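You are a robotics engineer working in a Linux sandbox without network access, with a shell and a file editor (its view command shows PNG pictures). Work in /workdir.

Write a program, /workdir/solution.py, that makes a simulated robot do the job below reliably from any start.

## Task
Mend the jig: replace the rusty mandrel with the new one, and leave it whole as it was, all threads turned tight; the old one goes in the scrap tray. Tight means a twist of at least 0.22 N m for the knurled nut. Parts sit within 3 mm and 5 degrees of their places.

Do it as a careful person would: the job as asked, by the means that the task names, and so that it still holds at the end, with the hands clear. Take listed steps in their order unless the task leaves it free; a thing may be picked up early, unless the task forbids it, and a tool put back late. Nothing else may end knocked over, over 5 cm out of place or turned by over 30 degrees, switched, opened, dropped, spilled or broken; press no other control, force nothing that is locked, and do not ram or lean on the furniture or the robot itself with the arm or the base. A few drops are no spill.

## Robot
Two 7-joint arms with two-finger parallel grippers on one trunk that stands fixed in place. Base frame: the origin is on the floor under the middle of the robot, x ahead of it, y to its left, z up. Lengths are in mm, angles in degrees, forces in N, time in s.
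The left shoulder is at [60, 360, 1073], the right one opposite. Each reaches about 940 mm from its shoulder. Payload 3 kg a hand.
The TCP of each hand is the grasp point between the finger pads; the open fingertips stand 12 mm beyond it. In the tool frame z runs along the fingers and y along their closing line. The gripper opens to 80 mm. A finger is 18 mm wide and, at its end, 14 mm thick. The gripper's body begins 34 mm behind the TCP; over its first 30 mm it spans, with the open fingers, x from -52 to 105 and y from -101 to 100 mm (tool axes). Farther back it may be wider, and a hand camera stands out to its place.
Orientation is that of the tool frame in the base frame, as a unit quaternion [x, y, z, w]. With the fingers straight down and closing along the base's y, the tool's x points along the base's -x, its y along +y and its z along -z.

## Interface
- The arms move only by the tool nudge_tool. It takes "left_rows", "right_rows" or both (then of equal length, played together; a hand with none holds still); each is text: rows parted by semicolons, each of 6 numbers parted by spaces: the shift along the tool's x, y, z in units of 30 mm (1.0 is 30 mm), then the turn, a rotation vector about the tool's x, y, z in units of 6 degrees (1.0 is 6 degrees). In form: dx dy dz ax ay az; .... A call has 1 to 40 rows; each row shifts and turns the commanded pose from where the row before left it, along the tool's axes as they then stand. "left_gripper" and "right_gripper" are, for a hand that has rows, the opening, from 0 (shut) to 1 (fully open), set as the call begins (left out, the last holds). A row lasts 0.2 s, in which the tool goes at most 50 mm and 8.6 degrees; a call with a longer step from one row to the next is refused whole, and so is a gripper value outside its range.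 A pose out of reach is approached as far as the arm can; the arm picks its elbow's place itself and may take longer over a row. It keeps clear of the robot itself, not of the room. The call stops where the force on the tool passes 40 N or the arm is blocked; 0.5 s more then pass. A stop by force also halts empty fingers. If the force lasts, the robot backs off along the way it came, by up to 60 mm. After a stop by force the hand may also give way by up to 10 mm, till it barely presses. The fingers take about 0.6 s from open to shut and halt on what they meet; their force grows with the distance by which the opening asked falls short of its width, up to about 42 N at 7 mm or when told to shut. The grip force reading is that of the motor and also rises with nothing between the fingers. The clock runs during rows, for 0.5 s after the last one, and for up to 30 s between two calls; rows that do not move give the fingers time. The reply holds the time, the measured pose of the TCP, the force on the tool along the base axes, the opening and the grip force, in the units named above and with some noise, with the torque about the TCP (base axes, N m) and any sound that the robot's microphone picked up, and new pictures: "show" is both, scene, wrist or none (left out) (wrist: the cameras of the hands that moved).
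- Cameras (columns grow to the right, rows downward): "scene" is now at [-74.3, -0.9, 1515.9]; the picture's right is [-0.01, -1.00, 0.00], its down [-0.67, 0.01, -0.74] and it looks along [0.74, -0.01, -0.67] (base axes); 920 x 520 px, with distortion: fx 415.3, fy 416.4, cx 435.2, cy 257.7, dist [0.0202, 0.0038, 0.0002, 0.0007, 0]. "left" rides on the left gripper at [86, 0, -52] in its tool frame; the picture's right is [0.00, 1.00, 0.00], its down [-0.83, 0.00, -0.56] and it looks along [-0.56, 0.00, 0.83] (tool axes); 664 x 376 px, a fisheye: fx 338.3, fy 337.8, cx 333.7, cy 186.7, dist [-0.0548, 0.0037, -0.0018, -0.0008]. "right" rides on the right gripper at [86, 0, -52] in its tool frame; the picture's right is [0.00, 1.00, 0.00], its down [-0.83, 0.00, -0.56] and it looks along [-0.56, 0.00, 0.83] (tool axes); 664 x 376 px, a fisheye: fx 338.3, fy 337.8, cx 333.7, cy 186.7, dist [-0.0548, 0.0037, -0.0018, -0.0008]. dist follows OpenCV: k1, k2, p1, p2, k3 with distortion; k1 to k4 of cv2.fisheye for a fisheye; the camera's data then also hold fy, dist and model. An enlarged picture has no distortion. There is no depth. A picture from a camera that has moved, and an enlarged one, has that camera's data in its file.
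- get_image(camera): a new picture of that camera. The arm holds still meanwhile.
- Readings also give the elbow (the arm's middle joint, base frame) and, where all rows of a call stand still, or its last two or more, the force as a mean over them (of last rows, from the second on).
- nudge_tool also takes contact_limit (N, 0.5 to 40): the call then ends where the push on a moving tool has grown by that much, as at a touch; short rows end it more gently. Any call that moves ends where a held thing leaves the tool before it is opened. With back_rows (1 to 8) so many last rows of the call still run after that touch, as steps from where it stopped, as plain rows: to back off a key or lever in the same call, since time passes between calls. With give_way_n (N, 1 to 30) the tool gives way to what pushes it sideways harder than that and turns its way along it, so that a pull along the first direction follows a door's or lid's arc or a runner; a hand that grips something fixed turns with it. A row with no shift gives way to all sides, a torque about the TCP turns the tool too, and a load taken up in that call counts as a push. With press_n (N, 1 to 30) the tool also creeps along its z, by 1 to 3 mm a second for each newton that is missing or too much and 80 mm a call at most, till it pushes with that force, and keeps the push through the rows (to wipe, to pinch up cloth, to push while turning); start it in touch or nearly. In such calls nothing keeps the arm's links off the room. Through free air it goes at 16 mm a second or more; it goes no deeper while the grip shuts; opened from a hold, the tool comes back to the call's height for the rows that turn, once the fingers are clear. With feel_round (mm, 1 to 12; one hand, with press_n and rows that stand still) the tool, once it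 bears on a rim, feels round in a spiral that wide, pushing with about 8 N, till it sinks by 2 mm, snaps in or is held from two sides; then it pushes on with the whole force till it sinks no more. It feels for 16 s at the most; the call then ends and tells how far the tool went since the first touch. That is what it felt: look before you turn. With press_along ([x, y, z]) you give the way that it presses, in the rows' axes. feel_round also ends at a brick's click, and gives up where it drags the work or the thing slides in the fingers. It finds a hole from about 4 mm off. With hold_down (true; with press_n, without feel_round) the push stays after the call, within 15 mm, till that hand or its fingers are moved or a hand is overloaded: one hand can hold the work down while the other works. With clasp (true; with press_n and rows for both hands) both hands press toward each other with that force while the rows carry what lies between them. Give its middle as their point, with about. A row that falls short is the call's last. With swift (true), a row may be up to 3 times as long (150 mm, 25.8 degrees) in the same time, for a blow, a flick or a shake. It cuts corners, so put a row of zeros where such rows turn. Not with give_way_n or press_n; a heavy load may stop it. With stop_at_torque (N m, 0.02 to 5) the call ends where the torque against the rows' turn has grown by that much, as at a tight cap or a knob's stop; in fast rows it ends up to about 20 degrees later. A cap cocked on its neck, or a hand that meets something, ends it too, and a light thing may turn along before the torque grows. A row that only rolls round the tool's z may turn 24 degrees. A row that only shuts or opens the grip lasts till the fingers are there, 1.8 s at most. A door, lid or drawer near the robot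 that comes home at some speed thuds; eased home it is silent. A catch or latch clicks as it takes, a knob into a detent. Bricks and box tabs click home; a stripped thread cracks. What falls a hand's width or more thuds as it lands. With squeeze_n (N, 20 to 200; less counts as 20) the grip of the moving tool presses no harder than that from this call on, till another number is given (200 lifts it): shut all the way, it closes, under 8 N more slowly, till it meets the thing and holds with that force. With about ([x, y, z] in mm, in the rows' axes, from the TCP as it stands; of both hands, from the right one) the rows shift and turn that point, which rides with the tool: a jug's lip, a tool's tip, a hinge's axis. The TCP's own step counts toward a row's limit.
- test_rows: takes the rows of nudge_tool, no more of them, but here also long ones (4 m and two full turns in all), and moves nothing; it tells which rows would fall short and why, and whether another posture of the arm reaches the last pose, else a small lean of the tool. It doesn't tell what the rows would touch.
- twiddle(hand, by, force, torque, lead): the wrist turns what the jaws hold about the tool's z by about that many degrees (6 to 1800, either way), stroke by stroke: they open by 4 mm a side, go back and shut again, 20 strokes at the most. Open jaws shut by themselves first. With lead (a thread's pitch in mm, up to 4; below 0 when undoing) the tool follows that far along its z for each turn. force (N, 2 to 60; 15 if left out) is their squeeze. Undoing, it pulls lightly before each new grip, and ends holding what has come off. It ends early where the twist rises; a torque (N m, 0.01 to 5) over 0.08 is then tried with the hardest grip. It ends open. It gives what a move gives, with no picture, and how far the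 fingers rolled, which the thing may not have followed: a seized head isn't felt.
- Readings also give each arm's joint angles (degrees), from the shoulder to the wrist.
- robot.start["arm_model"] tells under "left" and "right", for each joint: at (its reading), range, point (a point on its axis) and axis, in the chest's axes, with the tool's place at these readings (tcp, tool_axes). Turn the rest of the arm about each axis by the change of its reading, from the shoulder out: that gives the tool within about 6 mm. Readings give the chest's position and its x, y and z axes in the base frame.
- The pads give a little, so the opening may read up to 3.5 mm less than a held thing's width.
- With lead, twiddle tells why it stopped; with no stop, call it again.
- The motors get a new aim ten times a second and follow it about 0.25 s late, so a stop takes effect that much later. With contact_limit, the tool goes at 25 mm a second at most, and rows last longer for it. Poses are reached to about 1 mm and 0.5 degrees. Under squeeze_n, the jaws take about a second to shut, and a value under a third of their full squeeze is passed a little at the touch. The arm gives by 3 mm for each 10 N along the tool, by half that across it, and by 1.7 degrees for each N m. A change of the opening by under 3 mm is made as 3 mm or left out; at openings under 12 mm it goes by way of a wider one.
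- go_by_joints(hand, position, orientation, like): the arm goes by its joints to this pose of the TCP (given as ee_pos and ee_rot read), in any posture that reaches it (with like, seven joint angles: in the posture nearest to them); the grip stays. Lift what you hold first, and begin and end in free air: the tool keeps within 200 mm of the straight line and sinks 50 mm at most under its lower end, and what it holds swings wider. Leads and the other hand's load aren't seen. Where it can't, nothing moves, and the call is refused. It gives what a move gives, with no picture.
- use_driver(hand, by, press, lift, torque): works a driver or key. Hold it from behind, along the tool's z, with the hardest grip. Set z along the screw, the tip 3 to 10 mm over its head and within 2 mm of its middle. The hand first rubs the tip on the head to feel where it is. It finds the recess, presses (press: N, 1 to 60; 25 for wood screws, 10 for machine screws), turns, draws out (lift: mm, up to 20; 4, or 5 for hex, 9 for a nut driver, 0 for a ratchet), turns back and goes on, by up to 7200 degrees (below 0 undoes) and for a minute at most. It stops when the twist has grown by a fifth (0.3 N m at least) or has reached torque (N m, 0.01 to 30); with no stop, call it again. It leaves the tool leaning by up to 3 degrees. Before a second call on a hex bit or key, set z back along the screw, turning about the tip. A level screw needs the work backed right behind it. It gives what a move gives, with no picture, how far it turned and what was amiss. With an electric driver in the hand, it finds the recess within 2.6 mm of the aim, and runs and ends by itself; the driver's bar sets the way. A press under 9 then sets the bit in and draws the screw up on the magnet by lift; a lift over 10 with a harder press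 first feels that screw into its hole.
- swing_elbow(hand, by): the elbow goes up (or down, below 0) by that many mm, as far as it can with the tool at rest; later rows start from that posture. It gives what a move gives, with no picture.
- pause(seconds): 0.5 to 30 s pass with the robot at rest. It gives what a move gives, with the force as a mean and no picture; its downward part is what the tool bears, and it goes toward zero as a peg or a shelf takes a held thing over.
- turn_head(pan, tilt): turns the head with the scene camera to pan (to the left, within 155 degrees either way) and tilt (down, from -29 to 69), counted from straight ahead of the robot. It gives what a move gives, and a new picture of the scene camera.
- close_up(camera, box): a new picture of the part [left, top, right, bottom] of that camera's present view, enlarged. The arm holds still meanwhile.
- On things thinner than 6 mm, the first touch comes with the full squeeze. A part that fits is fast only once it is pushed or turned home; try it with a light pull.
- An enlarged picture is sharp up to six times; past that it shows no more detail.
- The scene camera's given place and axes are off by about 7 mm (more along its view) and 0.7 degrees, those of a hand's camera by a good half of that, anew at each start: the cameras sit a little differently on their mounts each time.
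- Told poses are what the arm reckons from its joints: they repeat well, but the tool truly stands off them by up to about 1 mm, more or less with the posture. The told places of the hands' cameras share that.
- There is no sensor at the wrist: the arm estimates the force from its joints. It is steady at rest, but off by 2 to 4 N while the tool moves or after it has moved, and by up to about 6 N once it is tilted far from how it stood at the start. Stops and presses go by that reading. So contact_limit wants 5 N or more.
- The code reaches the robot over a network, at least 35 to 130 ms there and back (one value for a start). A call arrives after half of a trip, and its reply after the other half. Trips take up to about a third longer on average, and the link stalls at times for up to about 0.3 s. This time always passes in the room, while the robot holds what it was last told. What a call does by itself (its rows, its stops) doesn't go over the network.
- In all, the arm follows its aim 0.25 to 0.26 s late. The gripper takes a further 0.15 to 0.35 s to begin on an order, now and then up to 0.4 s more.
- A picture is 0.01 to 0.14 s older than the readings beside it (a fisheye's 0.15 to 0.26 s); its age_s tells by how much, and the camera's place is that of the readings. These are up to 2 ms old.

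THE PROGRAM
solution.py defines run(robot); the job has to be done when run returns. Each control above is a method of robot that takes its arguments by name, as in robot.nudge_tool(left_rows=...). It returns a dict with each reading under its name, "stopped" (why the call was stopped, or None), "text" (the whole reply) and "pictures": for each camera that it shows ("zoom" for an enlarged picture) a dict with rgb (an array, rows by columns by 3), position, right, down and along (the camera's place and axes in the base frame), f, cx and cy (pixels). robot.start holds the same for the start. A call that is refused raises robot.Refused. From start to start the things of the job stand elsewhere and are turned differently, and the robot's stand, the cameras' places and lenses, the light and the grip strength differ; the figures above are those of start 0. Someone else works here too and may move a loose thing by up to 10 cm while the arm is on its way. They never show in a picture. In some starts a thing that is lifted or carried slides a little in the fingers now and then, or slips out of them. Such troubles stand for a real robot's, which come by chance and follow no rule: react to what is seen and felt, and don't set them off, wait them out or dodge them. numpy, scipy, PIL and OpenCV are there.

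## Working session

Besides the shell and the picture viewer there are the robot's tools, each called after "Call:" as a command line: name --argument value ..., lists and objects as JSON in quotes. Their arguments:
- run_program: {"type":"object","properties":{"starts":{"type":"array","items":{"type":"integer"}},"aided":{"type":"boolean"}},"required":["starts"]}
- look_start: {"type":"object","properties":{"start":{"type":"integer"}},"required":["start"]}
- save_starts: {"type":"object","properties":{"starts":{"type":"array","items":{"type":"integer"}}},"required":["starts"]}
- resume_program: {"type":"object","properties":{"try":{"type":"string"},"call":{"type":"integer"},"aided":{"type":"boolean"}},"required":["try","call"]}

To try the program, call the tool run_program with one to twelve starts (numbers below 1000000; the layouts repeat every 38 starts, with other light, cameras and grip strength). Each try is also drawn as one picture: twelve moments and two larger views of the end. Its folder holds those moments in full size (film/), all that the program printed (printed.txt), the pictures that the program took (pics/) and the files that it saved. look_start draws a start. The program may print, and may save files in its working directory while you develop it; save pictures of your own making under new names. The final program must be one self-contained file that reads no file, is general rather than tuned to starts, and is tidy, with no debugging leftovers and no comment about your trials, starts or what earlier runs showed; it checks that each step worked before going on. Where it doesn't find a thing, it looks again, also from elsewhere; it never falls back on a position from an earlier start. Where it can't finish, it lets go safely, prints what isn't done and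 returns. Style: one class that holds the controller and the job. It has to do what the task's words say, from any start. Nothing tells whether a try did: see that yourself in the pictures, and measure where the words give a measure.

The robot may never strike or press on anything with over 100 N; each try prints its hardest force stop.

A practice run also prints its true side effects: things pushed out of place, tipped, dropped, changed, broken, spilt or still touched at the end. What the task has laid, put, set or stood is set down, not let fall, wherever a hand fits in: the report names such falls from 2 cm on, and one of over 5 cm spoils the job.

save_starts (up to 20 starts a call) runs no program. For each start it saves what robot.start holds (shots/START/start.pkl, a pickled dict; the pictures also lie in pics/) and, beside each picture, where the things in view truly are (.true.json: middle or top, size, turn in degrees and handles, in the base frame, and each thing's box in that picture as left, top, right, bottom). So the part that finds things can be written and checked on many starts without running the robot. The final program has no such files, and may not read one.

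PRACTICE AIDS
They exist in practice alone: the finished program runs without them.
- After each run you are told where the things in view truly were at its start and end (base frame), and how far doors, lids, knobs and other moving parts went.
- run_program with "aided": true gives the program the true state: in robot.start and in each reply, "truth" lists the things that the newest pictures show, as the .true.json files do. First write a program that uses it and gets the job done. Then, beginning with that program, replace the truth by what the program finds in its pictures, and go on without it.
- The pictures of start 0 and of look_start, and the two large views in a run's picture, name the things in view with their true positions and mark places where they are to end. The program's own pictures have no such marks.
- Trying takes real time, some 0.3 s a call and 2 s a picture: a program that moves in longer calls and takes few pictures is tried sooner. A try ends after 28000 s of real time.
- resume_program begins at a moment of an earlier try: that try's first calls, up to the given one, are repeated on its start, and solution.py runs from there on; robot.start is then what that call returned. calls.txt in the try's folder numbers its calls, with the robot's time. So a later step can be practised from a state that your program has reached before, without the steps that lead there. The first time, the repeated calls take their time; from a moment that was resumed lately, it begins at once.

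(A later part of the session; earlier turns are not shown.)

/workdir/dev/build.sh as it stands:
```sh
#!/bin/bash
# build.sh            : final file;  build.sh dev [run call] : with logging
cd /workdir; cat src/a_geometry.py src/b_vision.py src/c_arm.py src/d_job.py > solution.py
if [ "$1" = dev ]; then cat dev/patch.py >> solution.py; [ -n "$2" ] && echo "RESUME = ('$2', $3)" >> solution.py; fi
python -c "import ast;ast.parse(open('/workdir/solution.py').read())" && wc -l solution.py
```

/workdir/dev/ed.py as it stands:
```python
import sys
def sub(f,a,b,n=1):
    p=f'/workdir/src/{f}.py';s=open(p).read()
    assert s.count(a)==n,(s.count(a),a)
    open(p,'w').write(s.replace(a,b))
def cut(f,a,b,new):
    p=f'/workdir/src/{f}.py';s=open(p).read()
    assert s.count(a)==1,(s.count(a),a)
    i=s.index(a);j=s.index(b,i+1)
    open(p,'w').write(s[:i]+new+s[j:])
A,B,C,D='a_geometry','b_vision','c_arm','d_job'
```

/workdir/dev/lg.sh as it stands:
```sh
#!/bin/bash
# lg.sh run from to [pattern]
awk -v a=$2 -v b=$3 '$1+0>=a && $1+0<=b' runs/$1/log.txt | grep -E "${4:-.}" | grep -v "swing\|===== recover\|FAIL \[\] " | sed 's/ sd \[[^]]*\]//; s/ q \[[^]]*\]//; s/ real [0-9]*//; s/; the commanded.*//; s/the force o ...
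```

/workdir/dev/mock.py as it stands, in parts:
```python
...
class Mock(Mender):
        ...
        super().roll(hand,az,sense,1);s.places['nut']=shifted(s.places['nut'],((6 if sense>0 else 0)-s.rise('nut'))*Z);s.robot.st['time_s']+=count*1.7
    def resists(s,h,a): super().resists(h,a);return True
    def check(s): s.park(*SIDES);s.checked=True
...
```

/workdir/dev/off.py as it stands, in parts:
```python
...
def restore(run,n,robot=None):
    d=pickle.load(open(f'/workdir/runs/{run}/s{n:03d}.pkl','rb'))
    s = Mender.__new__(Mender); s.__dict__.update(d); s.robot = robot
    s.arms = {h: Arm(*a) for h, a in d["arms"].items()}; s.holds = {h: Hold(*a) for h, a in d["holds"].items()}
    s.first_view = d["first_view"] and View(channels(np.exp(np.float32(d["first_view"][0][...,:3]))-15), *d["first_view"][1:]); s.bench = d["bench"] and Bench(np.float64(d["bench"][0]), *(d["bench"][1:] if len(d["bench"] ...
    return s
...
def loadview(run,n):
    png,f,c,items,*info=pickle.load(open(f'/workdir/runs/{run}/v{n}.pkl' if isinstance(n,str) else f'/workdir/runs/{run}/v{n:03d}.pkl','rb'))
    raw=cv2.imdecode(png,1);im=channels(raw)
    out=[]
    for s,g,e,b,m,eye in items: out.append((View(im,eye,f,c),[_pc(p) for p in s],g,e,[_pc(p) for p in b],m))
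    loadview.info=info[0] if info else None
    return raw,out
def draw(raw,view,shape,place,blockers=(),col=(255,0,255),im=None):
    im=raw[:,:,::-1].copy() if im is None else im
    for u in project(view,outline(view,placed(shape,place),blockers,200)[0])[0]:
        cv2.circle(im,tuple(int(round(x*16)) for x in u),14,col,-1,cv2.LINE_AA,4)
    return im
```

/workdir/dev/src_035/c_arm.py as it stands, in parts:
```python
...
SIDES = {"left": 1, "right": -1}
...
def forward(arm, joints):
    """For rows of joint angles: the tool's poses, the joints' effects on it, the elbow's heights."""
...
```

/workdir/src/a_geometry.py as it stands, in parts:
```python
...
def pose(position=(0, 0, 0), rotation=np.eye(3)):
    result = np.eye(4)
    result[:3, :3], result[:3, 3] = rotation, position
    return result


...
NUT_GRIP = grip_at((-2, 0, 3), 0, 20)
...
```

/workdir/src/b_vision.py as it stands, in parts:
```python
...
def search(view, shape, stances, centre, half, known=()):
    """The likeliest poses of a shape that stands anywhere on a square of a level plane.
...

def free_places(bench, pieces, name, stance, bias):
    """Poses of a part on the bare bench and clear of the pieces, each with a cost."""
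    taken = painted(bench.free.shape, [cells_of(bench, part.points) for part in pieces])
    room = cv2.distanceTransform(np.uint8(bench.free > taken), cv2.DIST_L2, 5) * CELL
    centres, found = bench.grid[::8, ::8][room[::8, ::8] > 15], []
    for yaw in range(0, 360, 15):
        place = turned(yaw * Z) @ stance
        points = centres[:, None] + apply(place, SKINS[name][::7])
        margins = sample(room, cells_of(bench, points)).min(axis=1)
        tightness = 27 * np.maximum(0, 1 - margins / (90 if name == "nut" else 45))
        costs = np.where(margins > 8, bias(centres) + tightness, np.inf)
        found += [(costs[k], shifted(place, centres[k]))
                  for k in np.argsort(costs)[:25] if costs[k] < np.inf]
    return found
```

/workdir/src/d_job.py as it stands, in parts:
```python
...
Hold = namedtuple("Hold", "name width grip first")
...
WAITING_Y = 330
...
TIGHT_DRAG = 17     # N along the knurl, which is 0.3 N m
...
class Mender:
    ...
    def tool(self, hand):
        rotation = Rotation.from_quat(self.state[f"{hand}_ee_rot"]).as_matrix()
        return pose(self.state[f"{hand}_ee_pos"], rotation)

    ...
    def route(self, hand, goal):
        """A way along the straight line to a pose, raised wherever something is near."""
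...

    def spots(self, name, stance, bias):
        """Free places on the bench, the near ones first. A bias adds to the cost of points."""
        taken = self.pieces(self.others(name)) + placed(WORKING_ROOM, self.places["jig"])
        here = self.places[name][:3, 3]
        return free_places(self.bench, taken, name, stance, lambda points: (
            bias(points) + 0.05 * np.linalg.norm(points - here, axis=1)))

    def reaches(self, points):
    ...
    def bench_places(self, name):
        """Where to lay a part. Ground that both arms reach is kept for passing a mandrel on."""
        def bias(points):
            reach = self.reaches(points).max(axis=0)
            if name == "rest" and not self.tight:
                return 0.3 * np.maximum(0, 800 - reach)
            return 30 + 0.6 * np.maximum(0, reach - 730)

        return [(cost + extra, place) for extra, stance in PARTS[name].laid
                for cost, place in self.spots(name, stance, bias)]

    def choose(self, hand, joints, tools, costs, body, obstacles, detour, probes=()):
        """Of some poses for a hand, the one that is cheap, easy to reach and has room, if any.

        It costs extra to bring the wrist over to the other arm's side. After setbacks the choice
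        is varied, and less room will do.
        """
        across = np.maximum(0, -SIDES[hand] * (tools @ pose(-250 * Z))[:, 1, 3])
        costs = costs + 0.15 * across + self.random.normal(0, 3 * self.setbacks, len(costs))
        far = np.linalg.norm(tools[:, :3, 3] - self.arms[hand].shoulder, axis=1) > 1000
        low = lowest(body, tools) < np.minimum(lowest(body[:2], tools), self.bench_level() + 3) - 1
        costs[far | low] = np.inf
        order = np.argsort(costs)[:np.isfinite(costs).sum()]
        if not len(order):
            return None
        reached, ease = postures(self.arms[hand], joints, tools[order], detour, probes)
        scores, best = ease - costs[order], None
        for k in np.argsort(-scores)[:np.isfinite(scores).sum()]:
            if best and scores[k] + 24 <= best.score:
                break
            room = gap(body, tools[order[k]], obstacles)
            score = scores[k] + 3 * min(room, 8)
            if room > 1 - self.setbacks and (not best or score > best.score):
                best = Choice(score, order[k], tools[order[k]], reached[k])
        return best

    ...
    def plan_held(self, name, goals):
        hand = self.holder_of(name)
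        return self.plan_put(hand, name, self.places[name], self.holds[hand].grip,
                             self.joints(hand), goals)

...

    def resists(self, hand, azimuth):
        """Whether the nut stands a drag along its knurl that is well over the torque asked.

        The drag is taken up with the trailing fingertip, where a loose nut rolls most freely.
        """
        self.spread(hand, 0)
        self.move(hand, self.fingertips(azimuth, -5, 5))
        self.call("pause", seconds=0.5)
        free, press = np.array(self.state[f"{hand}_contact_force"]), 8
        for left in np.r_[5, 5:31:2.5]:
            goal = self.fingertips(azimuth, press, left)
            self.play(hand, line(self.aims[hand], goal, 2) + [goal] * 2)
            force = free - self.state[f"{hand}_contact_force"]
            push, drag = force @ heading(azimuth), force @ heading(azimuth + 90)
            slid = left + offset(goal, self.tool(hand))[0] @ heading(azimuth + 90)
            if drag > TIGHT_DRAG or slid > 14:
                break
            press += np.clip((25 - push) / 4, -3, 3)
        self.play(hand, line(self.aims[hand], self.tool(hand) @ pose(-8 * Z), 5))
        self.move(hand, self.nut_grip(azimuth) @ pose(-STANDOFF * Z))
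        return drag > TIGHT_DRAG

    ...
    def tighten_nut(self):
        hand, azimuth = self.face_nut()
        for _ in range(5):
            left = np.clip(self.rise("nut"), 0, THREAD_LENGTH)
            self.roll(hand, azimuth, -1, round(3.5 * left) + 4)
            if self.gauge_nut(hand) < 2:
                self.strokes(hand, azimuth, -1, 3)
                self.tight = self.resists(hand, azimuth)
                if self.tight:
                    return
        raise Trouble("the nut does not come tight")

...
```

```bash
cd /workdir; cat > /tmp/e.py <<'E'
exec(open('/workdir/dev/ed.py').read())
sub(D,'press += np.clip((25 - push) / 4, -3, 3)','press += np.clip((29 - push) / 4, -3, 3)')
E
python /tmp/e.py; n=$(grep "face_nut" runs/040_start36/log.txt | head -1| awk '{print $1}'); W=130 dev/lg.sh 040_start36 $((n)) $((n+62)) | grep -v "locate jig" | cut -d' ' -f2,4-
```

```text
57 nudge l 1 -> [736.8 -71.5 784.5] w 42.9 F [-0.2 0.5 3.1]
57 face_nut ('left', np.int64(-8))
58 nudge l 1 {'left_gripper': 0.54} -> [736.9 -71.4 784.5] w 42.9 F [-0.1 0.5 2.9]
59 nudge l 16 {'contact_limit': 8} -> [779.5 -77.2 766.9] w 42.9 F [-1.2 -0.3 4. ]
60 nudge l 1 -> [779.3 -77.1 767.5] w 42.9 F [-1.2 -0.3 4.1]
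61 nudge l 1 {'left_gripper': 0.0} -> [778.8 -79.2 767.4] w 35.1 F [-1.3 -3.3 3.1]
62 nudge l 8 -> [778.8 -81.2 767.5] w 35.1 F [-0.6 -5.6 3.6]
63 nudge l 1 {'left_gripper': 0.54} -> [778.8 -81.2 767.5] w 43.2 F [-1.3 0. 3.5]
64 nudge l 4 -> [779.1 -77.3 766.4] w 43.2 F [-0.6 0.6 3.7]
65 nudge l 4 -> [737.4 -71.6 782.7] w 43.2 F [0.5 -0.1 3.4]
66 nudge l 1 {'left_gripper': 0.0} -> [737.5 -72. 783. ] w 0.0 F [0.2 -0.6 3.5]
67 nudge l 2 -> [746.8 -72. 763. ] w 0.0 F [0.4 0.2 3.1]
68 nudge l 5 -> [753.5 -75.5 763.3] w 0.0 F [-10.6 3. 5.9]
69 nudge l 1 -> [750.9 -73.3 763.2] w 0.0 F [0.7 -0.8 3.6]
70 nudge l 40 -> [754.6 -68.8 764.1] w 0.0 F [-0.7 0.7 4.4] stopped in row 6 (left hand): the force on the tool passed its 
71 nudge l 1 -> [746.7 -67.6 766.4] w 0.0 F [-0.2 -0.4 3.2]
72 nudge l 2 -> [737.3 -71.6 782.3] w 0.0 F [-1.2 -0.3 3.8]
73 nudge l 1 {'left_gripper': 0.54} -> [737.3 -71.5 782.4] w 43.4 F [-1.5 -0.3 3.6]
75 locate nut OK [0.98] [783.9 -77.6 763.8] tilt 0.3 yaw -8.0 moved [0.3 0.1] err [-1.1 2.4 -0.2] true yaw -39.0 tilt 0
75 gauge 0.2
76 nudge l 1 {'left_gripper': 0.54} -> [737.3 -71.5 782.4] w 43.4 F [-1.3 -0.1 3.5]
77 nudge l 15 {'contact_limit': 8} -> [779.5 -76.9 767. ] w 43.4 F [-0.2 1. 3.7]
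78 nudge l 1 -> [779.6 -77. 767.4] w 43.4 F [-0.1 0.8 3.8]
79 nudge l 1 {'left_gripper': 0.0} -> [778.7 -79.3 767.5] w 34.8 F [-0.7 -1.7 3.8]
80 nudge l 8 -> [778.6 -81.2 767.7] w 34.8 F [-1.5 -4.7 3.9]
81 nudge l 1 {'left_gripper': 0.54} -> [778.7 -81.2 767.8] w 42.9 F [-1.1 0.9 3.6]
82 nudge l 4 -> [779. -78. 767.6] w 42.9 F [-0.4 -1.4 2.7]
83 nudge l 4 -> [737.1 -71.3 782.5] w 42.9 F [0.5 0.2 2.9]
84 nudge l 1 {'left_gripper': 0.0} -> [737.4 -71.5 782.6] w 0.0 F [1. 0.3 3.1]
85 nudge l 2 -> [746.5 -72.9 762.3] w 0.0 F [0.4 -0.2 3.3]
86 nudge l 5 -> [753.1 -76.8 762.4] w 0.0 F [-11.1 1.2 5.2]
87 nudge l 1 -> [750.1 -74.1 762.5] w 0.0 F [0.1 0.5 3.1]
88 nudge l 40 -> [754.6 -68.7 762.8] w 0.0 F [0.2 0.4 3.1] stopped in row 22 (left hand): the force on the tool passed its 
89 nudge l 1 -> [747.4 -67.6 765.6] w 0.0 F [0.8 0.8 1.1]
90 nudge l 2 -> [737.6 -71.8 783.2] w 0.0 F [-0.3 0. 2.9]
91 nudge l 1 {'left_gripper': 0.54} -> [737.7 -71.6 782.7] w 43.4 F [-0.4 -0.5 3.7]
93 locate nut OK [0.99] [783.9 -77.8 764.5] tilt 0.2 yaw -7.9 moved [0.8 0.1] err [-1.1 2.2 -0.5] true yaw 172.0 tilt 0
93 gauge 1.0
94 nudge l 1 {'left_gripper': 0.54} -> [737.7 -71.3 782.6] w 43.4 F [-0.5 -0.3 3.7]
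95 nudge l 15 {'contact_limit': 8} -> [779.7 -77.7 768.3] w 43.4 F [-0.1 0.1 1.9]
96 nudge l 1 -> [779.8 -77.6 768.5] w 43.4 F [0.1 0.1 1.8]
97 nudge l 1 {'left_gripper': 0.0} -> [779.4 -79.4 768.1] w 34.6 F [2.6 -4.3 2.9]
98 nudge l 8 -> [779. -81.1 768.3] w 34.6 F [3.7 -7.1 3.8]
99 nudge l 1 {'left_gripper': 0.54} -> [779. -81.2 768.3] w 42.6 F [0. -1. 3.9]
182.8 l 4 -> [779.1 -78.4 768. ] w 42.6 F [0.1 1.4 2.7]
184.2 l 4 -> [738.1 -71.5 783.2] w 42.6 F [0.1 -1.4 2.1]
185.7 l 1 {'left_gripper': 0.0} -> [737.7 -72. 783.3] w 0.0 F [0. -1.5 2.2]
187.4 l 2 -> [746.1 -73.3 762.6] w 0.0 F [-0.8 0.6 4.1]
188.5 l 5 -> [753.1 -75.2 760.9] w 0.0 F [-11.7 3.6 3. ]
190.2 l 1 -> [749.6 -73.8 762.4] w 0.0 F [0.6 -0.6 2.9]
191.0 l 40 -> [749.7 -73.9 762.6] w 0.0 F [-1.1 -0.7 2.8]
199.7 l 40 -> [750.3 -73.2 762.4] w 0.0 F [0.1 0.4 3.8]
208.3 l 40 -> [750. -73.3 763.2] w 0.0 F [-0.3 -0.1 2.7]
217.0 l 40 -> [750. -73.6 763.1] w 0.0 F [-0.2 0.8 3. ]
225.6 l 2 -> [737.8 -72. 783.6] w 0.0 F [-0.4 1. 3.3]
226.7 l 1 {'left_gripper': 0.54} -> [737.7 -72. 783.5] w 42.9 F [-0.5 0.9 3.6]
229.3 nut OK [0.98] [784.4 -77.8 769.3] tilt 0.1 yaw -7.9 moved [4.8 0.1] err [-0.6 2.2 -0.7] true yaw -7.0 tilt 0
229.3 5.8
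229.3 l 15 {'contact_limit': 8} -> [779.1 -77.9 772.3] w 42.9 F [-0.2 1.3 2.6]
234.3 l 1 {'left_gripper': 0.0} -> [778.7 -78.8 772.3] w 34.6 F [-0.5 -2.2 2.7]
236.1 l 5 {'contact_limit': 10} -> [779.3 -79.8 781.3] w 34.6 F [-0.4 -0.1 2.3]
237.7 l 11 -> [779.4 -79.8 907.8] w 34.6 F [0. 1.3 2.8]
240.6 nut (8, 31
240.6 l 40 -> [913.8 375.7 942.7] w 34.6 F [-2.5 -0.7 -0.2]
```

```bash
cd /workdir; for r in runs/034_* runs/040_*; do echo "$(basename $r) $(grep -m1 -A4 'plan_held nut' $r/log.txt | grep -v swing | sed 's/.*plan_held nut \(([0-9-]*, [0-9]*\), array(\[\([^]]*\)\]).*z\(\[[^]]*\]\).*/\1) \2 \3/; s/.*nudge \([lr] [0-9]*\) .*-> \(\[[^]]*\]\).*/| \1 \2/; s/.*=====.*//; s/.*plan_pick.*//' | tr '\n' ' ' | cut -c1-170)"; done
```

```text
034_start39 (23, 22) 720.2, 409.6, 769.9 [ 81  47 -34] | l 40 [719.5 409.1 779.8] | l 3 [719.  409.6 768.8]   
034_start42 (18, 27) 654.8, 393.6, 770.9 [ 81  47 -34] | l 40 [655.8 392.2 969.5] | l 21 [656.4 392.7 769.1]   
034_start43 (23, 22) 735.4, 409.6, 768.7 [ 81  47 -34] | l 40 [728.1 -29.3 817. ]  83  182.2 TROUBLE the knurled nut slipped out of the fingers  | l 1 [728.3 -29.2 816.9] 
034_start44 (18, 27) 653.8, 393.6, 770.7 [ 81  47 -34] | l 40 [653.1 394.2 968. ] | l 21 [654.  395.6 769.6]   
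034_start45 (23, 22) 735.7, 409.6, 769.5 [ 81  47 -34] | l 40 [736.3 312.6 808.1] | l 8 [736.7 408.4 769.6]   
034_start46 (22, 23) 911.2, 409.6, 771.  [ 81  47 -34] | l 40 [ 912.2  408.2 1002.1] | l 24 [914.1 408.9 775. ] | l 1 [910.6 409.9 770.2]  
034_start47 (18, 27) 703.7, 393.6, 770.  [ 81  47 -34] | l 40 [706.9 373.9 972.6] | l 22 [702.5 394.1 771.9]   
034_start48 (23, 22) 733.5, 409.6, 769.2 [ 81  47 -34] | l 40 [733.6 409.7 781.4] | l 2 [732.6 409.4 768.3]   
034_start49 (23, 22) 735.9, 409.6, 770.2 [ 81  47 -34] | l 40 [735.7 409.2 781.7] | l 2 [736.3 408.4 769.5]   
034_start50 (23, 22) 733.7, 409.6, 769.7 [ 81  47 -34] | l 40 [733.3 -29.8 838.9]  80  172.8 TROUBLE the knurled nut slipped out of the fingers  | l 1 [733.2 -29.9 838.8] 
034_start51 (23, 22) 735.4, 409.6, 768.9 [ 81  47 -34] | l 40 [735.5 409.2 781.9] | l 2 [735.8 408.9 767.7]   
034_start53 (23, 22) 734.8, 409.6, 770.5 [ 81  47 -34] | l 40 [734.  409.5 781.1] | l 3 [734.6 409.3 769.8]   
040_start14 (20, 25) 862.1, 409.6, 769.3 [ 81  47 -34] | l 40 [864.8 408.9 942.7] | l 18 [864.8 409.5 770.7]   
040_start27 (19, 26) 653.6, 393.6, 770.2 [ 81  47 -34] | l 29 [654.  392.2 769.1]   | r 30 [602.2 -33.3 864.7] 
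040_start28 (8, 32) 911.7, 376.6, 768.9 [ 66  66 -34] | l 40 [910.4 379.6 937.6] | l 17 [910.  379.5 769.2] | l 1 [911.7 376.5 768.6]  
040_start29 (9, 31) 911.8, 376.6, 769.1 [ 66  66 -34] | l 40 [911.1 375.4 906.9] | l 14 [910.1 375.6 768.9]   
040_start30 (5, 31) 913.8, 376.6, 769.8 [ 66  66 -34] | l 40 [914.5 376.  943.4] | l 18 [913.9 376.2 768.9]   
040_start31 (20, 25) 861.1, 409.6, 768.4 [ 81  47 -34] | l 40 [862.4 409.1 935. ] | l 17 [863.5 409.2 768.4]   
040_start32 (13, 27) 892.8, 408.6, 769.3 [ 66  66 -34] | l 40 [895.  407.4 963.7] | l 20 [894.2 408.2 769.4]   
040_start33 (19, 26) 911.5, 409.6, 769.  [ 81  47 -34] | l 31 [911.2 408.6 770.2]   | r 5 [ 620.1 -380.  1021.5] 
040_start34 (15, 30) 910.6, 393.6, 769.5 [ 81  47 -34] | l 40 [913.4 391.4 964.1] | l 20 [912.7 391.3 770.1] | l 1 [910.7 393.3 769.3]  
040_start35 (7, 31) 913. , 376.6, 769.5 [ 66  66 -34] | l 40 [914.3 378.3 910.9] | l 15 [914.5 378.1 768.4]   
040_start36 (8, 31) 913. , 376.6, 770.3 [ 66  66 -34] | l 40 [913.8 375.7 942.7] | l 18 [912.9 375.8 771.2]   
040_start37 (13, 28) 912.4, 424.6, 769.4 [ 66  66 -34] | l 40 [912.1 424.5 979.2] | l 21 [911.6 424.1 770.4]   
```

```bash
cd /workdir; cat > /tmp/e.py <<'E'
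exec(open('/workdir/dev/ed.py').read())
sub(B,'''def free_places(bench, pieces, name, stance, bias):
    """Poses of a part on the bare bench and clear of the pieces, each with a cost."""
''','''def free_places(bench, pieces, name, stance, bias, roomy):
    """Poses of a part on the bare bench, each with a cost. A margin of roomy costs nothing."""
''')
sub(B,'''        tightness = 27 * np.maximum(0, 1 - margins / (90 if name == "nut" else 45))
        costs = np.where(margins > 8, bias(centres) + tightness, np.inf)
''','''        costs = bias(centres) + np.interp(margins, (8, roomy), (22, 0), np.inf)
''')
sub(D,'''    def spots(self, name, stance, bias):''','''    def spots(self, name, stance, bias, roomy=45):''')
sub(D,'''            bias(points) + 0.05 * np.linalg.norm(points - here, axis=1)))
''','''            bias(points) + 0.05 * np.linalg.norm(points - here, axis=1)), roomy)
''')
sub(D,'in self.spots(name, stance, bias)]','in self.spots(name, stance, bias, 90 if name == "nut" else 45)]')
sub(D,'''            if best and scores[k] + 24 <= best.score:''','''            if best and scores[k] + 24 <= best.score:''')
sub(D,'''            score = scores[k] + 3 * min(room, 8)
''','''            score = scores[k] + np.interp(room, (-8, 8, 15, 17), (-34, 14, 14, 24))
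''')
sub(D,'''                self.tight = self.resists(hand, azimuth)
''','''                self.tight = self.resists(hand, azimuth, max(TIGHT_DRAG - self.setbacks, 14))
''')
sub(D,'def resists(self, hand, azimuth):','def resists(self, hand, azimuth, enough):')
sub(D,'if drag > TIGHT_DRAG or slid > 14:','if drag > enough or slid > 14:')
sub(D,'return drag > TIGHT_DRAG','return drag > enough')
E
python /tmp/e.py; sed -i 's/def resists(s,h,a): super().resists(h,a);/def resists(s,h,a,e): super().resists(h,a,e);/' dev/mock.py
cat > /tmp/t.py <<'E'
exec(open('/workdir/dev/off.py').read())
import glob,re
for r in sorted(glob.glob('runs/040_*')):
    run=r[5:];L=open(r+'/log.txt').read()
    n=int(re.search(r'^ *(\d+) .*===== take_nut_off',L,re.M).group(1))
    m=restore(run,n)
    k=[l for l in L.split('\n')]
    i=[j for j,l in enumerate(k) if 'plan_held nut' in l][0]
    l=[x for x in k[:i] if ' q [' in x][-1]
    q=np.array(re.search(r'q \[([^\]]*)\]',l).group(1).split(),float)
    hand='left' if ' l ' in l else 'right'
    T=forward(m.arms[hand],q[None])[0][0]
    m.state[hand+'_ee_pos']=T[:3,3];m.state[hand+'_ee_rot']=Rotation.from_matrix(T[:3,:3]).as_quat();m.state[hand+'_joint angles']=q;m.state[hand+'_grip_width']=35;m.aims[hand]=T
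    m.holds[hand]=Hold('nut',35,NUT_GRIP,NUT_GRIP);m.places['nut']=T@np.linalg.inv(NUT_GRIP)
    goals = m.spots("nut", pose(44 * Z), lambda points: (np.interp(SIDES[hand] * points[:, 1], (WAITING_Y, WAITING_Y + 80), (15, 0), np.inf)))
    t=time.time();w=m.plan_held('nut',goals);t=time.time()-t
    way=np.array(m.route(hand,w.tool))[:,:3,3]
    print(run,round(w.score),w.tool[:3,3],w.tool[:3,2].round(2)*100,'maxz',way[:,2].max().round(),'z at y>100',way[way[:,1]>100,2].max().round(),'%.1fs'%t)
E
python /tmp/t.py
```

```text
040_start14 21 [718.1 409.6 769.3] [ 81.  47. -34.] maxz 915.0 z at y>100 867.0 0.3s
040_start27 21 [717.6 409.6 770.2] [ 81.  47. -34.] maxz 911.0 z at y>100 876.0 0.4s
040_start28 17 [686.9 393.6 768.9] [ 81.  47. -34.] maxz 918.0 z at y>100 857.0 0.2s
040_start29 17 [687.  393.6 769.1] [ 81.  47. -34.] maxz 918.0 z at y>100 866.0 0.2s
040_start30 17 [689.  393.6 769.8] [ 81.  47. -34.] maxz 918.0 z at y>100 861.0 0.3s
040_start31 21 [765.1 409.6 768.4] [ 81.  47. -34.] maxz 911.0 z at y>100 869.0 0.4s
040_start32 17 [636.1 393.6 769.3] [ 81.  47. -34.] maxz 915.0 z at y>100 865.0 0.4s
040_start33 18 [607.5 409.6 769. ] [ 81.  47. -34.] maxz 915.0 z at y>100 870.0 0.4s
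040_start34 16 [638.6 393.6 769.5] [ 81.  47. -34.] maxz 915.0 z at y>100 862.0 0.4s
040_start35 17 [688.3 393.6 769.5] [ 81.  47. -34.] maxz 916.0 z at y>100 863.0 0.4s
040_start36 17 [688.2 393.6 770.3] [ 81.  47. -34.] maxz 916.0 z at y>100 863.0 0.3s
040_start37 16 [639.6 393.6 769.4] [ 81.  47. -34.] maxz 918.0 z at y>100 861.0 0.4s
```

```bash
cd /workdir; dev/build.sh dev; echo 'DROPS = [("rest",1,.6,9,19),("nut",1,.6,11,22),("old",1,.4,3,16),("new",1,.7,3,16),("rest",2,.3,3,18)]; _MAXTR = 16' >> solution.py
```

```text
1830 solution.py
```

Call:
run_program --starts '[65,66,67,68,69,70,71,72]' --aided true

```text
start 65: the program ran to its end; ended at 721 s after 352 calls; force stops 2, the hardest at 40 N; side effects: none; picture: runs/041_start65/film.png
truly, at the start (base frame, mm): new mandrel middle [671.0, -259.0, 798.0], turned -95.0 degrees; paper rest middle [735.0, -30.0, 782.0], turned -90.0 degrees; knurled nut middle [735.0, -30.0, 764.0], turned -90.0 degrees; rusty mandrel middle [735.0, -30.0, 810.0], turned -90.0 degrees; scrap tray top [721.0, 206.0, 724.0], turned -56.0 degrees; scrap tray middle [721.0, 206.0, 735.0], turned -56.0 degrees; mandrel holder middle [701.0, -262.0, 735.0], turned -95.0 degrees
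truly, at the end (base frame, mm): new mandrel middle [735.0, -30.0, 810.0], turned -42.0 degrees; paper rest middle [735.0, -30.0, 782.0], turned -90.0 degrees; knurled nut middle [735.0, -30.0, 764.0], turned -156.0 degrees; rusty mandrel middle [724.0, 207.0, 730.0], turned 125.0 degrees; scrap tray top [721.0, 206.0, 724.0], turned -56.0 degrees; mandrel holder middle [701.0, -262.0, 735.0], turned -95.0 degrees; catch tray middle [745.0, 535.0, 731.0], turned -90.0 degrees; scrap tray middle [721.0, 206.0, 735.0], turned -56.0 degrees; top plate middle [630.0, 580.0, 732.0], turned -90.0 degrees; hand wheel middle [737.0, 660.0, 747.0], turned 112.0 degrees; thumb nut middle [605.0, 687.0, 728.0], turned -90.0 degrees; thumb nut middle [663.0, 687.0, 728.0], turned -90.0 degrees; steel roller middle [800.0, 652.0, 743.0], turned 5.0 degrees; roller rest middle [795.0, 660.0, 732.0], turned -90.0 degrees
67 s: the paper rest slipped out of the fingers
123 s: the paper rest slipped out of the fingers
399 s: the new mandrel slipped out of the fingers
The jig is mended, and the rusty mandrel lies in the scrap tray.

start 66: the program ran to its end; ended at 656 s after 350 calls; force stops 3, the hardest at 54 N; side effects: none; picture: runs/041_start66/film.png
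truly, at the start (base frame, mm): new mandrel middle [819.0, -278.0, 798.0], turned -109.0 degrees; paper rest middle [785.0, -80.0, 782.0], turned -90.0 degrees; knurled nut middle [785.0, -80.0, 764.0], turned -90.0 degrees; rusty mandrel middle [785.0, -80.0, 810.0], turned -90.0 degrees; scrap tray top [813.0, 213.0, 724.0], turned -90.0 degrees; scrap tray middle [813.0, 213.0, 735.0], turned -90.0 degrees; mandrel holder middle [848.0, -288.0, 735.0], turned -109.0 degrees
truly, at the end (base frame, mm): new mandrel middle [785.0, -80.0, 810.0], turned -98.0 degrees; paper rest middle [785.0, -80.0, 782.0], turned -89.0 degrees; knurled nut middle [785.0, -80.0, 764.0], turned 162.0 degrees; rusty mandrel middle [814.0, 213.0, 730.0], turned 89.0 degrees; scrap tray top [814.0, 211.0, 724.0], turned -90.0 degrees; top plate middle [680.0, 530.0, 732.0], turned -90.0 degrees; catch tray middle [795.0, 485.0, 731.0], turned -90.0 degrees; mandrel holder middle [848.0, -288.0, 735.0], turned -109.0 degrees; scrap tray middle [814.0, 211.0, 735.0], turned -90.0 degrees; thumb nut middle [655.0, 637.0, 728.0], turned -90.0 degrees; hand wheel middle [787.0, 610.0, 747.0], turned 112.0 degrees; thumb nut middle [713.0, 637.0, 728.0], turned -90.0 degrees; steel roller middle [850.0, 602.0, 743.0], turned 5.0 degrees; thumb nut middle [655.0, 695.0, 728.0], turned -90.0 degrees; thumb nut middle [713.0, 695.0, 728.0], turned -90.0 degrees; roller rest middle [845.0, 610.0, 732.0], turned -90.0 degrees
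178 s: the knurled nut slipped out of the fingers
250 s: the knurled nut slipped out of the fingers
401 s: the knurled nut slipped out of the fingers
The jig is mended, and the rusty mandrel lies in the scrap tray.

start 67: the program ran to its end; ended at 654 s after 132 calls; force stops 0; side effects: none; picture: runs/041_start67/film.png
truly, at the start (base frame, mm): new mandrel middle [789.0, -314.0, 798.0], turned -107.0 degrees; paper rest middle [785.0, -80.0, 782.0], turned -90.0 degrees; knurled nut middle [785.0, -80.0, 764.0], turned -90.0 degrees; rusty mandrel middle [785.0, -80.0, 810.0], turned -90.0 degrees; scrap tray top [756.0, 193.0, 724.0], turned -80.0 degrees; mandrel holder middle [817.0, -322.0, 735.0], turned -107.0 degrees; scrap tray middle [756.0, 193.0, 735.0], turned -80.0 degrees
truly, at the end (base frame, mm): new mandrel middle [789.0, -314.0, 798.0], turned -107.0 degrees; paper rest middle [730.0, -172.0, 735.0], turned -59.0 degrees; knurled nut middle [785.0, -80.0, 764.0], turned -90.0 degrees; rusty mandrel middle [785.0, -80.0, 810.0], turned -90.0 degrees; scrap tray top [756.0, 193.0, 724.0], turned -80.0 degrees; top plate middle [680.0, 530.0, 732.0], turned -90.0 degrees; mandrel holder middle [817.0, -322.0, 735.0], turned -107.0 degrees; catch tray middle [795.0, 485.0, 731.0], turned -90.0 degrees; scrap tray middle [756.0, 193.0, 735.0], turned -80.0 degrees; thumb nut middle [655.0, 637.0, 728.0], turned -90.0 degrees; hand wheel middle [787.0, 610.0, 747.0], turned 112.0 degrees; thumb nut middle [713.0, 637.0, 728.0], turned -90.0 degrees; steel roller middle [850.0, 602.0, 743.0], turned 5.0 degrees; thumb nut middle [655.0, 695.0, 728.0], turned -90.0 degrees; thumb nut middle [713.0, 695.0,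 728.0], turned -90.0 degrees; roller rest middle [845.0, 610.0, 732.0], turned -90.0 degrees
70 s: the paper rest slipped out of the fingers
316 s: the paper rest is not where it was expected
399 s: the paper rest is not where it was expected
480 s: the paper rest is not where it was expected
562 s: the paper rest is not where it was expected
643 s: the paper rest is not where it was expected
Not done, and what depends on it: lay the paper rest aside.

start 68: the program ran to its end; ended at 904 s after 399 calls; force stops 2, the hardest at 40 N; side effects: none; picture: runs/041_start68/film.png
truly, at the start (base frame, mm): new mandrel middle [701.0, -250.0, 798.0], turned -73.0 degrees; paper rest middle [785.0, -80.0, 782.0], turned -90.0 degrees; knurled nut middle [785.0, -80.0, 764.0], turned -90.0 degrees; rusty mandrel middle [785.0, -80.0, 810.0], turned -90.0 degrees; scrap tray top [755.0, 166.0, 724.0], turned -58.0 degrees; mandrel holder middle [729.0, -241.0, 735.0], turned -73.0 degrees; scrap tray middle [755.0, 166.0, 735.0], turned -58.0 degrees
truly, at the end (base frame, mm): new mandrel middle [785.0, -81.0, 810.0], turned -57.0 degrees; paper rest middle [785.0, -80.0, 782.0], turned -90.0 degrees; knurled nut middle [785.0, -80.0, 764.0], turned -161.0 degrees; rusty mandrel middle [759.0, 167.0, 730.0], turned -53.0 degrees; scrap tray top [755.0, 166.0, 724.0], turned -58.0 degrees; mandrel holder middle [729.0, -242.0, 735.0], turned -73.0 degrees; top plate middle [680.0, 530.0, 732.0], turned -90.0 degrees; catch tray middle [795.0, 485.0, 731.0], turned -90.0 degrees; scrap tray middle [755.0, 166.0, 735.0], turned -58.0 degrees; thumb nut middle [655.0, 637.0, 728.0], turned -90.0 degrees; hand wheel middle [787.0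, 610.0, 747.0], turned 112.0 degrees; thumb nut middle [713.0, 637.0, 728.0], turned -90.0 degrees; steel roller middle [850.0, 602.0, 743.0], turned 5.0 degrees; thumb nut middle [655.0, 695.0, 728.0], turned -90.0 degrees; thumb nut middle [713.0, 695.0, 728.0], turned -90.0 degrees; roller rest middle [845.0, 610.0, 732.0], turned -90.0 degrees
216 s: the knurled nut slipped out of the fingers
313 s: the rusty mandrel slipped out of the fingers
649 s: the paper rest slipped out of the fingers
668 s: the paper rest is not where it was expected
853 s: the right hand did not get to its goal (it fell short)
The jig is mended, and the rusty mandrel lies in the scrap tray.

start 69: the program ran to its end; ended at 814 s after 314 calls; force stops 3, the hardest at 40 N; side effects: none; picture: runs/041_start69/film.png
truly, at the start (base frame, mm): new mandrel middle [656.0, -238.0, 798.0], turned -99.0 degrees; paper rest middle [735.0, -30.0, 782.0], turned -90.0 degrees; knurled nut middle [735.0, -30.0, 764.0], turned -90.0 degrees; rusty mandrel middle [735.0, -30.0, 810.0], turned -90.0 degrees; scrap tray top [760.0, 203.0, 724.0], turned -115.0 degrees; mandrel holder middle [685.0, -243.0, 735.0], turned -99.0 degrees; scrap tray middle [760.0, 203.0, 735.0], turned -115.0 degrees
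truly, at the end (base frame, mm): 
72 s: the paper rest slipped out of the fingers
329 s: the knurled nut slipped out of the fingers
382 s: the rusty mandrel slipped out of the fingers
440 s: the new mandrel slipped out of the fingers
559 s: no hand can take the new mandrel
627 s: no hand can take the new mandrel
758 s: something is in the way of the grip on the new mandrel
781 s: something is in the way of the grip on the new mandrel
805 s: something is in the way of the grip on the new mandrel
Not done, and what depends on it: fit the new mandrel.

start 70: the program ran to its end; ended at 978 s after 277 calls; force stops 0; side effects: none; picture: runs/041_start70/film.png
truly, at the start (base frame, mm): new mandrel middle [784.0, -245.0, 798.0], turned -83.0 degrees; paper rest middle [735.0, -80.0, 782.0], turned -90.0 degrees; knurled nut middle [735.0, -80.0, 764.0], turned -90.0 degrees; rusty mandrel middle [735.0, -80.0, 810.0], turned -90.0 degrees; scrap tray top [763.0, 158.0, 724.0], turned -78.0 degrees; scrap tray middle [763.0, 158.0, 735.0], turned -78.0 degrees; mandrel holder middle [813.0, -241.0, 735.0], turned -83.0 degrees
truly, at the end (base frame, mm): new mandrel middle [752.0, -135.0, 806.0], turned -72.0 degrees; paper rest middle [645.0, -319.0, 726.0], turned -90.0 degrees; knurled nut middle [622.0, 265.0, 728.0], turned 108.0 degrees; rusty mandrel middle [597.0, 96.0, 726.0], turned 175.0 degrees; scrap tray top [763.0, 158.0, 724.0], turned -78.0 degrees; top plate middle [630.0, 530.0, 732.0], turned -90.0 degrees; catch tray middle [745.0, 485.0, 731.0], turned -90.0 degrees; mandrel holder middle [813.0, -241.0, 735.0], turned -83.0 degrees; hand wheel middle [737.0, 610.0, 747.0], turned 112.0 degrees; thumb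 nut middle [605.0, 637.0, 728.0], turned -90.0 degrees; thumb nut middle [663.0, 637.0, 728.0], turned -90.0 degrees; scrap tray middle [763.0, 158.0, 735.0], turned -78.0 degrees; steel roller middle [800.0, 602.0, 743.0], turned 5.0 degrees; roller rest middle [795.0, 610.0, 732.0], turned -90.0 degrees; thumb nut middle [605.0, 695.0, 728.0], turned -90.0 degrees; brass roller middle [857.0, 610.0, 745.0], turned 0.0 degrees
71 s: the paper rest slipped out of the fingers
135 s: the paper rest slipped out of the fingers
158 s: the paper rest is not where it was expected
379 s: the rusty mandrel slipped out of the fingers
482 s: the new mandrel slipped out of the fingers
568 s: no hand can take the new mandrel
671 s: no hand can take the new mandrel
767 s: no hand can take the new mandrel
865 s: no hand can take the new mandrel
948 s: no hand can take the new mandrel
972 s: the knurled nut slipped out of the fingers
Not done, and what depends on it: fit the new mandrel.

start 71: the program ran to its end; ended at 820 s after 373 calls; force stops 0; side effects: none; picture: runs/041_start71/film.png
truly, at the start (base frame, mm): new mandrel middle [623.0, -187.0, 798.0], turned -104.0 degrees; paper rest middle [735.0, -30.0, 782.0], turned -90.0 degrees; knurled nut middle [735.0, -30.0, 764.0], turned -90.0 degrees; rusty mandrel middle [735.0, -30.0, 810.0], turned -90.0 degrees; scrap tray top [718.0, 256.0, 724.0], turned -70.0 degrees; scrap tray middle [718.0, 256.0, 735.0], turned -70.0 degrees; mandrel holder middle [652.0, -194.0, 735.0], turned -104.0 degrees
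truly, at the end (base frame, mm): new mandrel middle [735.0, -30.0, 810.0], turned -94.0 degrees; paper rest middle [735.0, -30.0, 782.0], turned -90.0 degrees; knurled nut middle [735.0, -30.0, 764.0], turned -3.0 degrees; rusty mandrel middle [721.0, 257.0, 730.0], turned 110.0 degrees; scrap tray top [718.0, 256.0, 724.0], turned -70.0 degrees; scrap tray middle [718.0, 256.0, 735.0], turned -70.0 degrees; mandrel holder middle [652.0, -194.0, 735.0], turned -104.0 degrees; catch tray middle [745.0, 535.0, 731.0], turned -90.0 degrees; top plate middle [630.0, 580.0, 732.0], turned -90.0 degrees; hand wheel middle [737.0, 660.0, 747.0], turned 112.0 degrees; thumb nut middle [605.0, 687.0, 728.0], turned -90.0 degrees; thumb nut middle [663.0, 687.0, 728.0], turned -90.0 degrees; steel roller middle [800.0, 652.0, 743.0], turned 5.0 degrees; roller rest middle [795.0, 660.0, 732.0], turned -90.0 degrees
211 s: the rusty mandrel slipped out of the fingers
280 s: the new mandrel slipped out of the fingers
536 s: the paper rest is not where it was expected
598 s: no hand can take the paper rest
702 s: the paper rest slipped out of the fingers
The jig is mended, and the rusty mandrel lies in the scrap tray.

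start 72: the program ran to its end; ended at 845 s after 418 calls; force stops 1, the hardest at 40 N; side effects: none; picture: runs/041_start72/film.png
truly, at the start (base frame, mm): new mandrel middle [765.0, -288.0, 798.0], turned -121.0 degrees; paper rest middle [735.0, -80.0, 782.0], turned -90.0 degrees; knurled nut middle [735.0, -80.0, 764.0], turned -90.0 degrees; rusty mandrel middle [735.0, -80.0, 810.0], turned -90.0 degrees; scrap tray top [846.0, 176.0, 724.0], turned -100.0 degrees; mandrel holder middle [791.0, -303.0, 735.0], turned -121.0 degrees
truly, at the end (base frame, mm): new mandrel middle [735.0, -80.0, 810.0], turned 57.0 degrees; paper rest middle [735.0, -80.0, 782.0], turned -90.0 degrees; knurled nut middle [735.0, -80.0, 764.0], turned 11.0 degrees; rusty mandrel middle [849.0, 176.0, 730.0], turned -100.0 degrees; scrap tray top [846.0, 176.0, 724.0], turned -100.0 degrees; top plate middle [630.0, 530.0, 732.0], turned -90.0 degrees; catch tray middle [745.0, 485.0, 731.0], turned -90.0 degrees; mandrel holder middle [787.0, -309.0, 735.0], turned -118.0 degrees; hand wheel middle [737.0, 610.0, 747.0], turned 112.0 degrees; thumb nut middle [605.0, 637.0, 728.0], turned -90.0 degrees; thumb nut middle [663.0, 637.0, 728.0], turned -90.0 degrees; steel roller middle [800.0, 602.0, 743.0], turned 5.0 degrees; roller rest middle [795.0, 610.0, 732.0], turned -90.0 degrees; scrap tray middle [846.0, 176.0, 735.0], turned -100.0 degrees; thumb nut middle [605.0, 695.0, 728.0], turned -90.0 degrees; brass roller middle [857.0, 610.0, 745.0], turned 0.0 degrees
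65 s: the paper rest slipped out of the fingers
229 s: the knurled nut slipped out of the fingers
310 s: the right arm can't reach its goal
325 s: the right arm can't reach its goal
331 s: the right arm can't reach its goal
338 s: the right arm can't reach its goal
344 s: the right arm can't reach its goal
395 s: the new mandrel slipped out of the fingers
466 s: no hand can take the new mandrel
808 s: the paper rest caught on the way to its seat
The jig is mended, and the rusty mandrel lies in the scrap tray.
```

```bash
cd /workdir; dev/lg.sh 041_start67 28 75 "locate|plan_|TROU|INJ" | cut -c1-210 | head -24; ls runs/041_start67/v0[3-7]*.jpg | tr '\n' ' '
```

```text
 29 55.6 locate jig OK [0.97] [785. -80.7 720.5] tilt 0.0 yaw -0.1 moved [0.4 0.1] 
 29 55.6 locate rest OK [0.74] [785.1 -80.6 782.3] tilt 0.3 yaw -0.1 moved [0.3 0.2] err [0.1 -0.6 0.3] true yaw -90.0 tilt 0
 33 65.6 plan_held rest (33, 16
 35 65.6 INJECT rest 7
 37 69.8 TROUBLE the paper rest slipped out of the fingers
 40 73.4 locate rest FAIL [0.0] [73-172.0, 735.0]
 40 73.4 locate rest OK [0.58, 0.57, 0.85, 0.55, 0.84, 0.48, 0.57] [730.2 -174.9 739.6] tilt 30.5 yaw 31.7 moved [158.9 43. ] err [0.2 -2.9 4.6] true yaw -59.0 tilt 31
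 44 108.2 locate rest FAIL [0.0] [73-172.0, 735.0]
 44 108.2 locate rest FAIL [0.5, 0.37, 0.38, 0.65, 0.44, 0.4, 0.43, 0.55] [73-172.0, 735.0]
 48 141.9 locate rest FAIL [0.0] [73-172.0, 735.0]
 48 141.9 locate rest FAIL [0.47, 0.43, 0.44, 0.48, 0.59, 0.42, 0.61, 0.64, 0.38, 0.0] [73-172.0, 735.0]
 49 141.9 locate rest FAIL [0.0] [73-172.0, 735.0]
 49 141.9 locate rest FAIL [0.47, 0.44, 0.48, 0.57, 0.42, 0.49, 0.39, 0.39, 0.0] [73-172.0, 735.0]
 50 141.9 locate rest FAIL [0.0] [73-172.0, 735.0]
 50 141.9 locate rest FAIL [0.48, 0.35, 0.59, 0.58, 0.4, 0.41, 0.0] [73-172.0, 735.0]
 51 141.9 locate rest FAIL [0.0] [73-172.0, 735.0]
 51 141.9 locate rest FAIL [0.39, 0.49, 0.46, 0.37, 0.46, 0.49, 0.39, 0.58, 0.58, 0.38, 0.46, 0.49] [73-172.0, 735.0]
 55 251.5 locate rest FAIL [0.0] [73-172.0, 735.0]
 55 251.5 locate rest OK [0.44, 0.54, 0.43, 0.42, 0.44, 0.71, 0.7, 0.56, 0.71, 0.66, 0.36] [726.8 -172.4 738.3] tilt 4.9 yaw 32.0 moved [4.4 35. ] err [-3.2 -0.4 3.3] true yaw -59.0 tilt 31
 59 275.0 locate rest FAIL [0.0] [73-172.0, 735.0]
 59 275.0 locate rest OK [0.51, 0.36, 0.4, 0.5, 0.66, 0.39, 0.42, 0.66, 0.48] [708.7 -173.8 759. ] tilt 38.4 yaw 29.2 moved [27.5 44.2] err [-21.3 -1.8 24. ] true yaw -59.0 tilt 31
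 59 275.0 plan_pick rest (61, 'right', [1], 'z[46 18 -87] x[46 -89 6]'
 67 315.8 locate rest FAIL [0.43] [73-172.0, 735.0]
 67 315.8 TROUBLE the paper rest is not where it was expected
runs/041_start67/v040.jpg runs/041_start67/v044.jpg runs/041_start67/v048.jpg runs/041_start67/v049.jpg runs/041_start67/v050.jpg runs/041_start67/v051.jpg runs/041_start67/v055.jpg runs/041_start67/v059.jpg runs/041_start67/v067.jpg runs/041_start67/v070.jpg runs/041_start67/v075.jpg 
```

```bash
cd /workdir; cat > dev/truthdraw.py <<'E'
"""raw pictures with only the best fit drawn: truthdraw.py out run n n n"""
exec(open('/workdir/dev/off.py').read())
ims=[]
for n in sys.argv[3:]:
    raw,items=loadview(sys.argv[2],n)
    im=raw[:,:,::-1].copy()
    if items:
        v,s,g,e,b,m=max(items,key=lambda i:i[5][3]); im=draw(raw,v,s,m[0],b,(255,0,255)); cv2.putText(im,f'{n} {m[2]:.2f}',(4,22),0,.7,(0,255,255),2)
    k=min(520/im.shape[1],420/im.shape[0]); im=cv2.resize(im,None,fx=k,fy=k,interpolation=cv2.INTER_AREA)
    c=np.zeros((420,520,3),np.uint8); c[:im.shape[0],:im.shape[1]]=im; ims.append(c)
while len(ims)%2: ims.append(0*ims[0])
cv2.imwrite(sys.argv[1],np.vstack([np.hstack(ims[i:i+2]) for i in range(0,len(ims),2)]))
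E
python dev/truthdraw.py /tmp/m.jpg 041_start67 040 044 059 067
```

```text
(no output)
```

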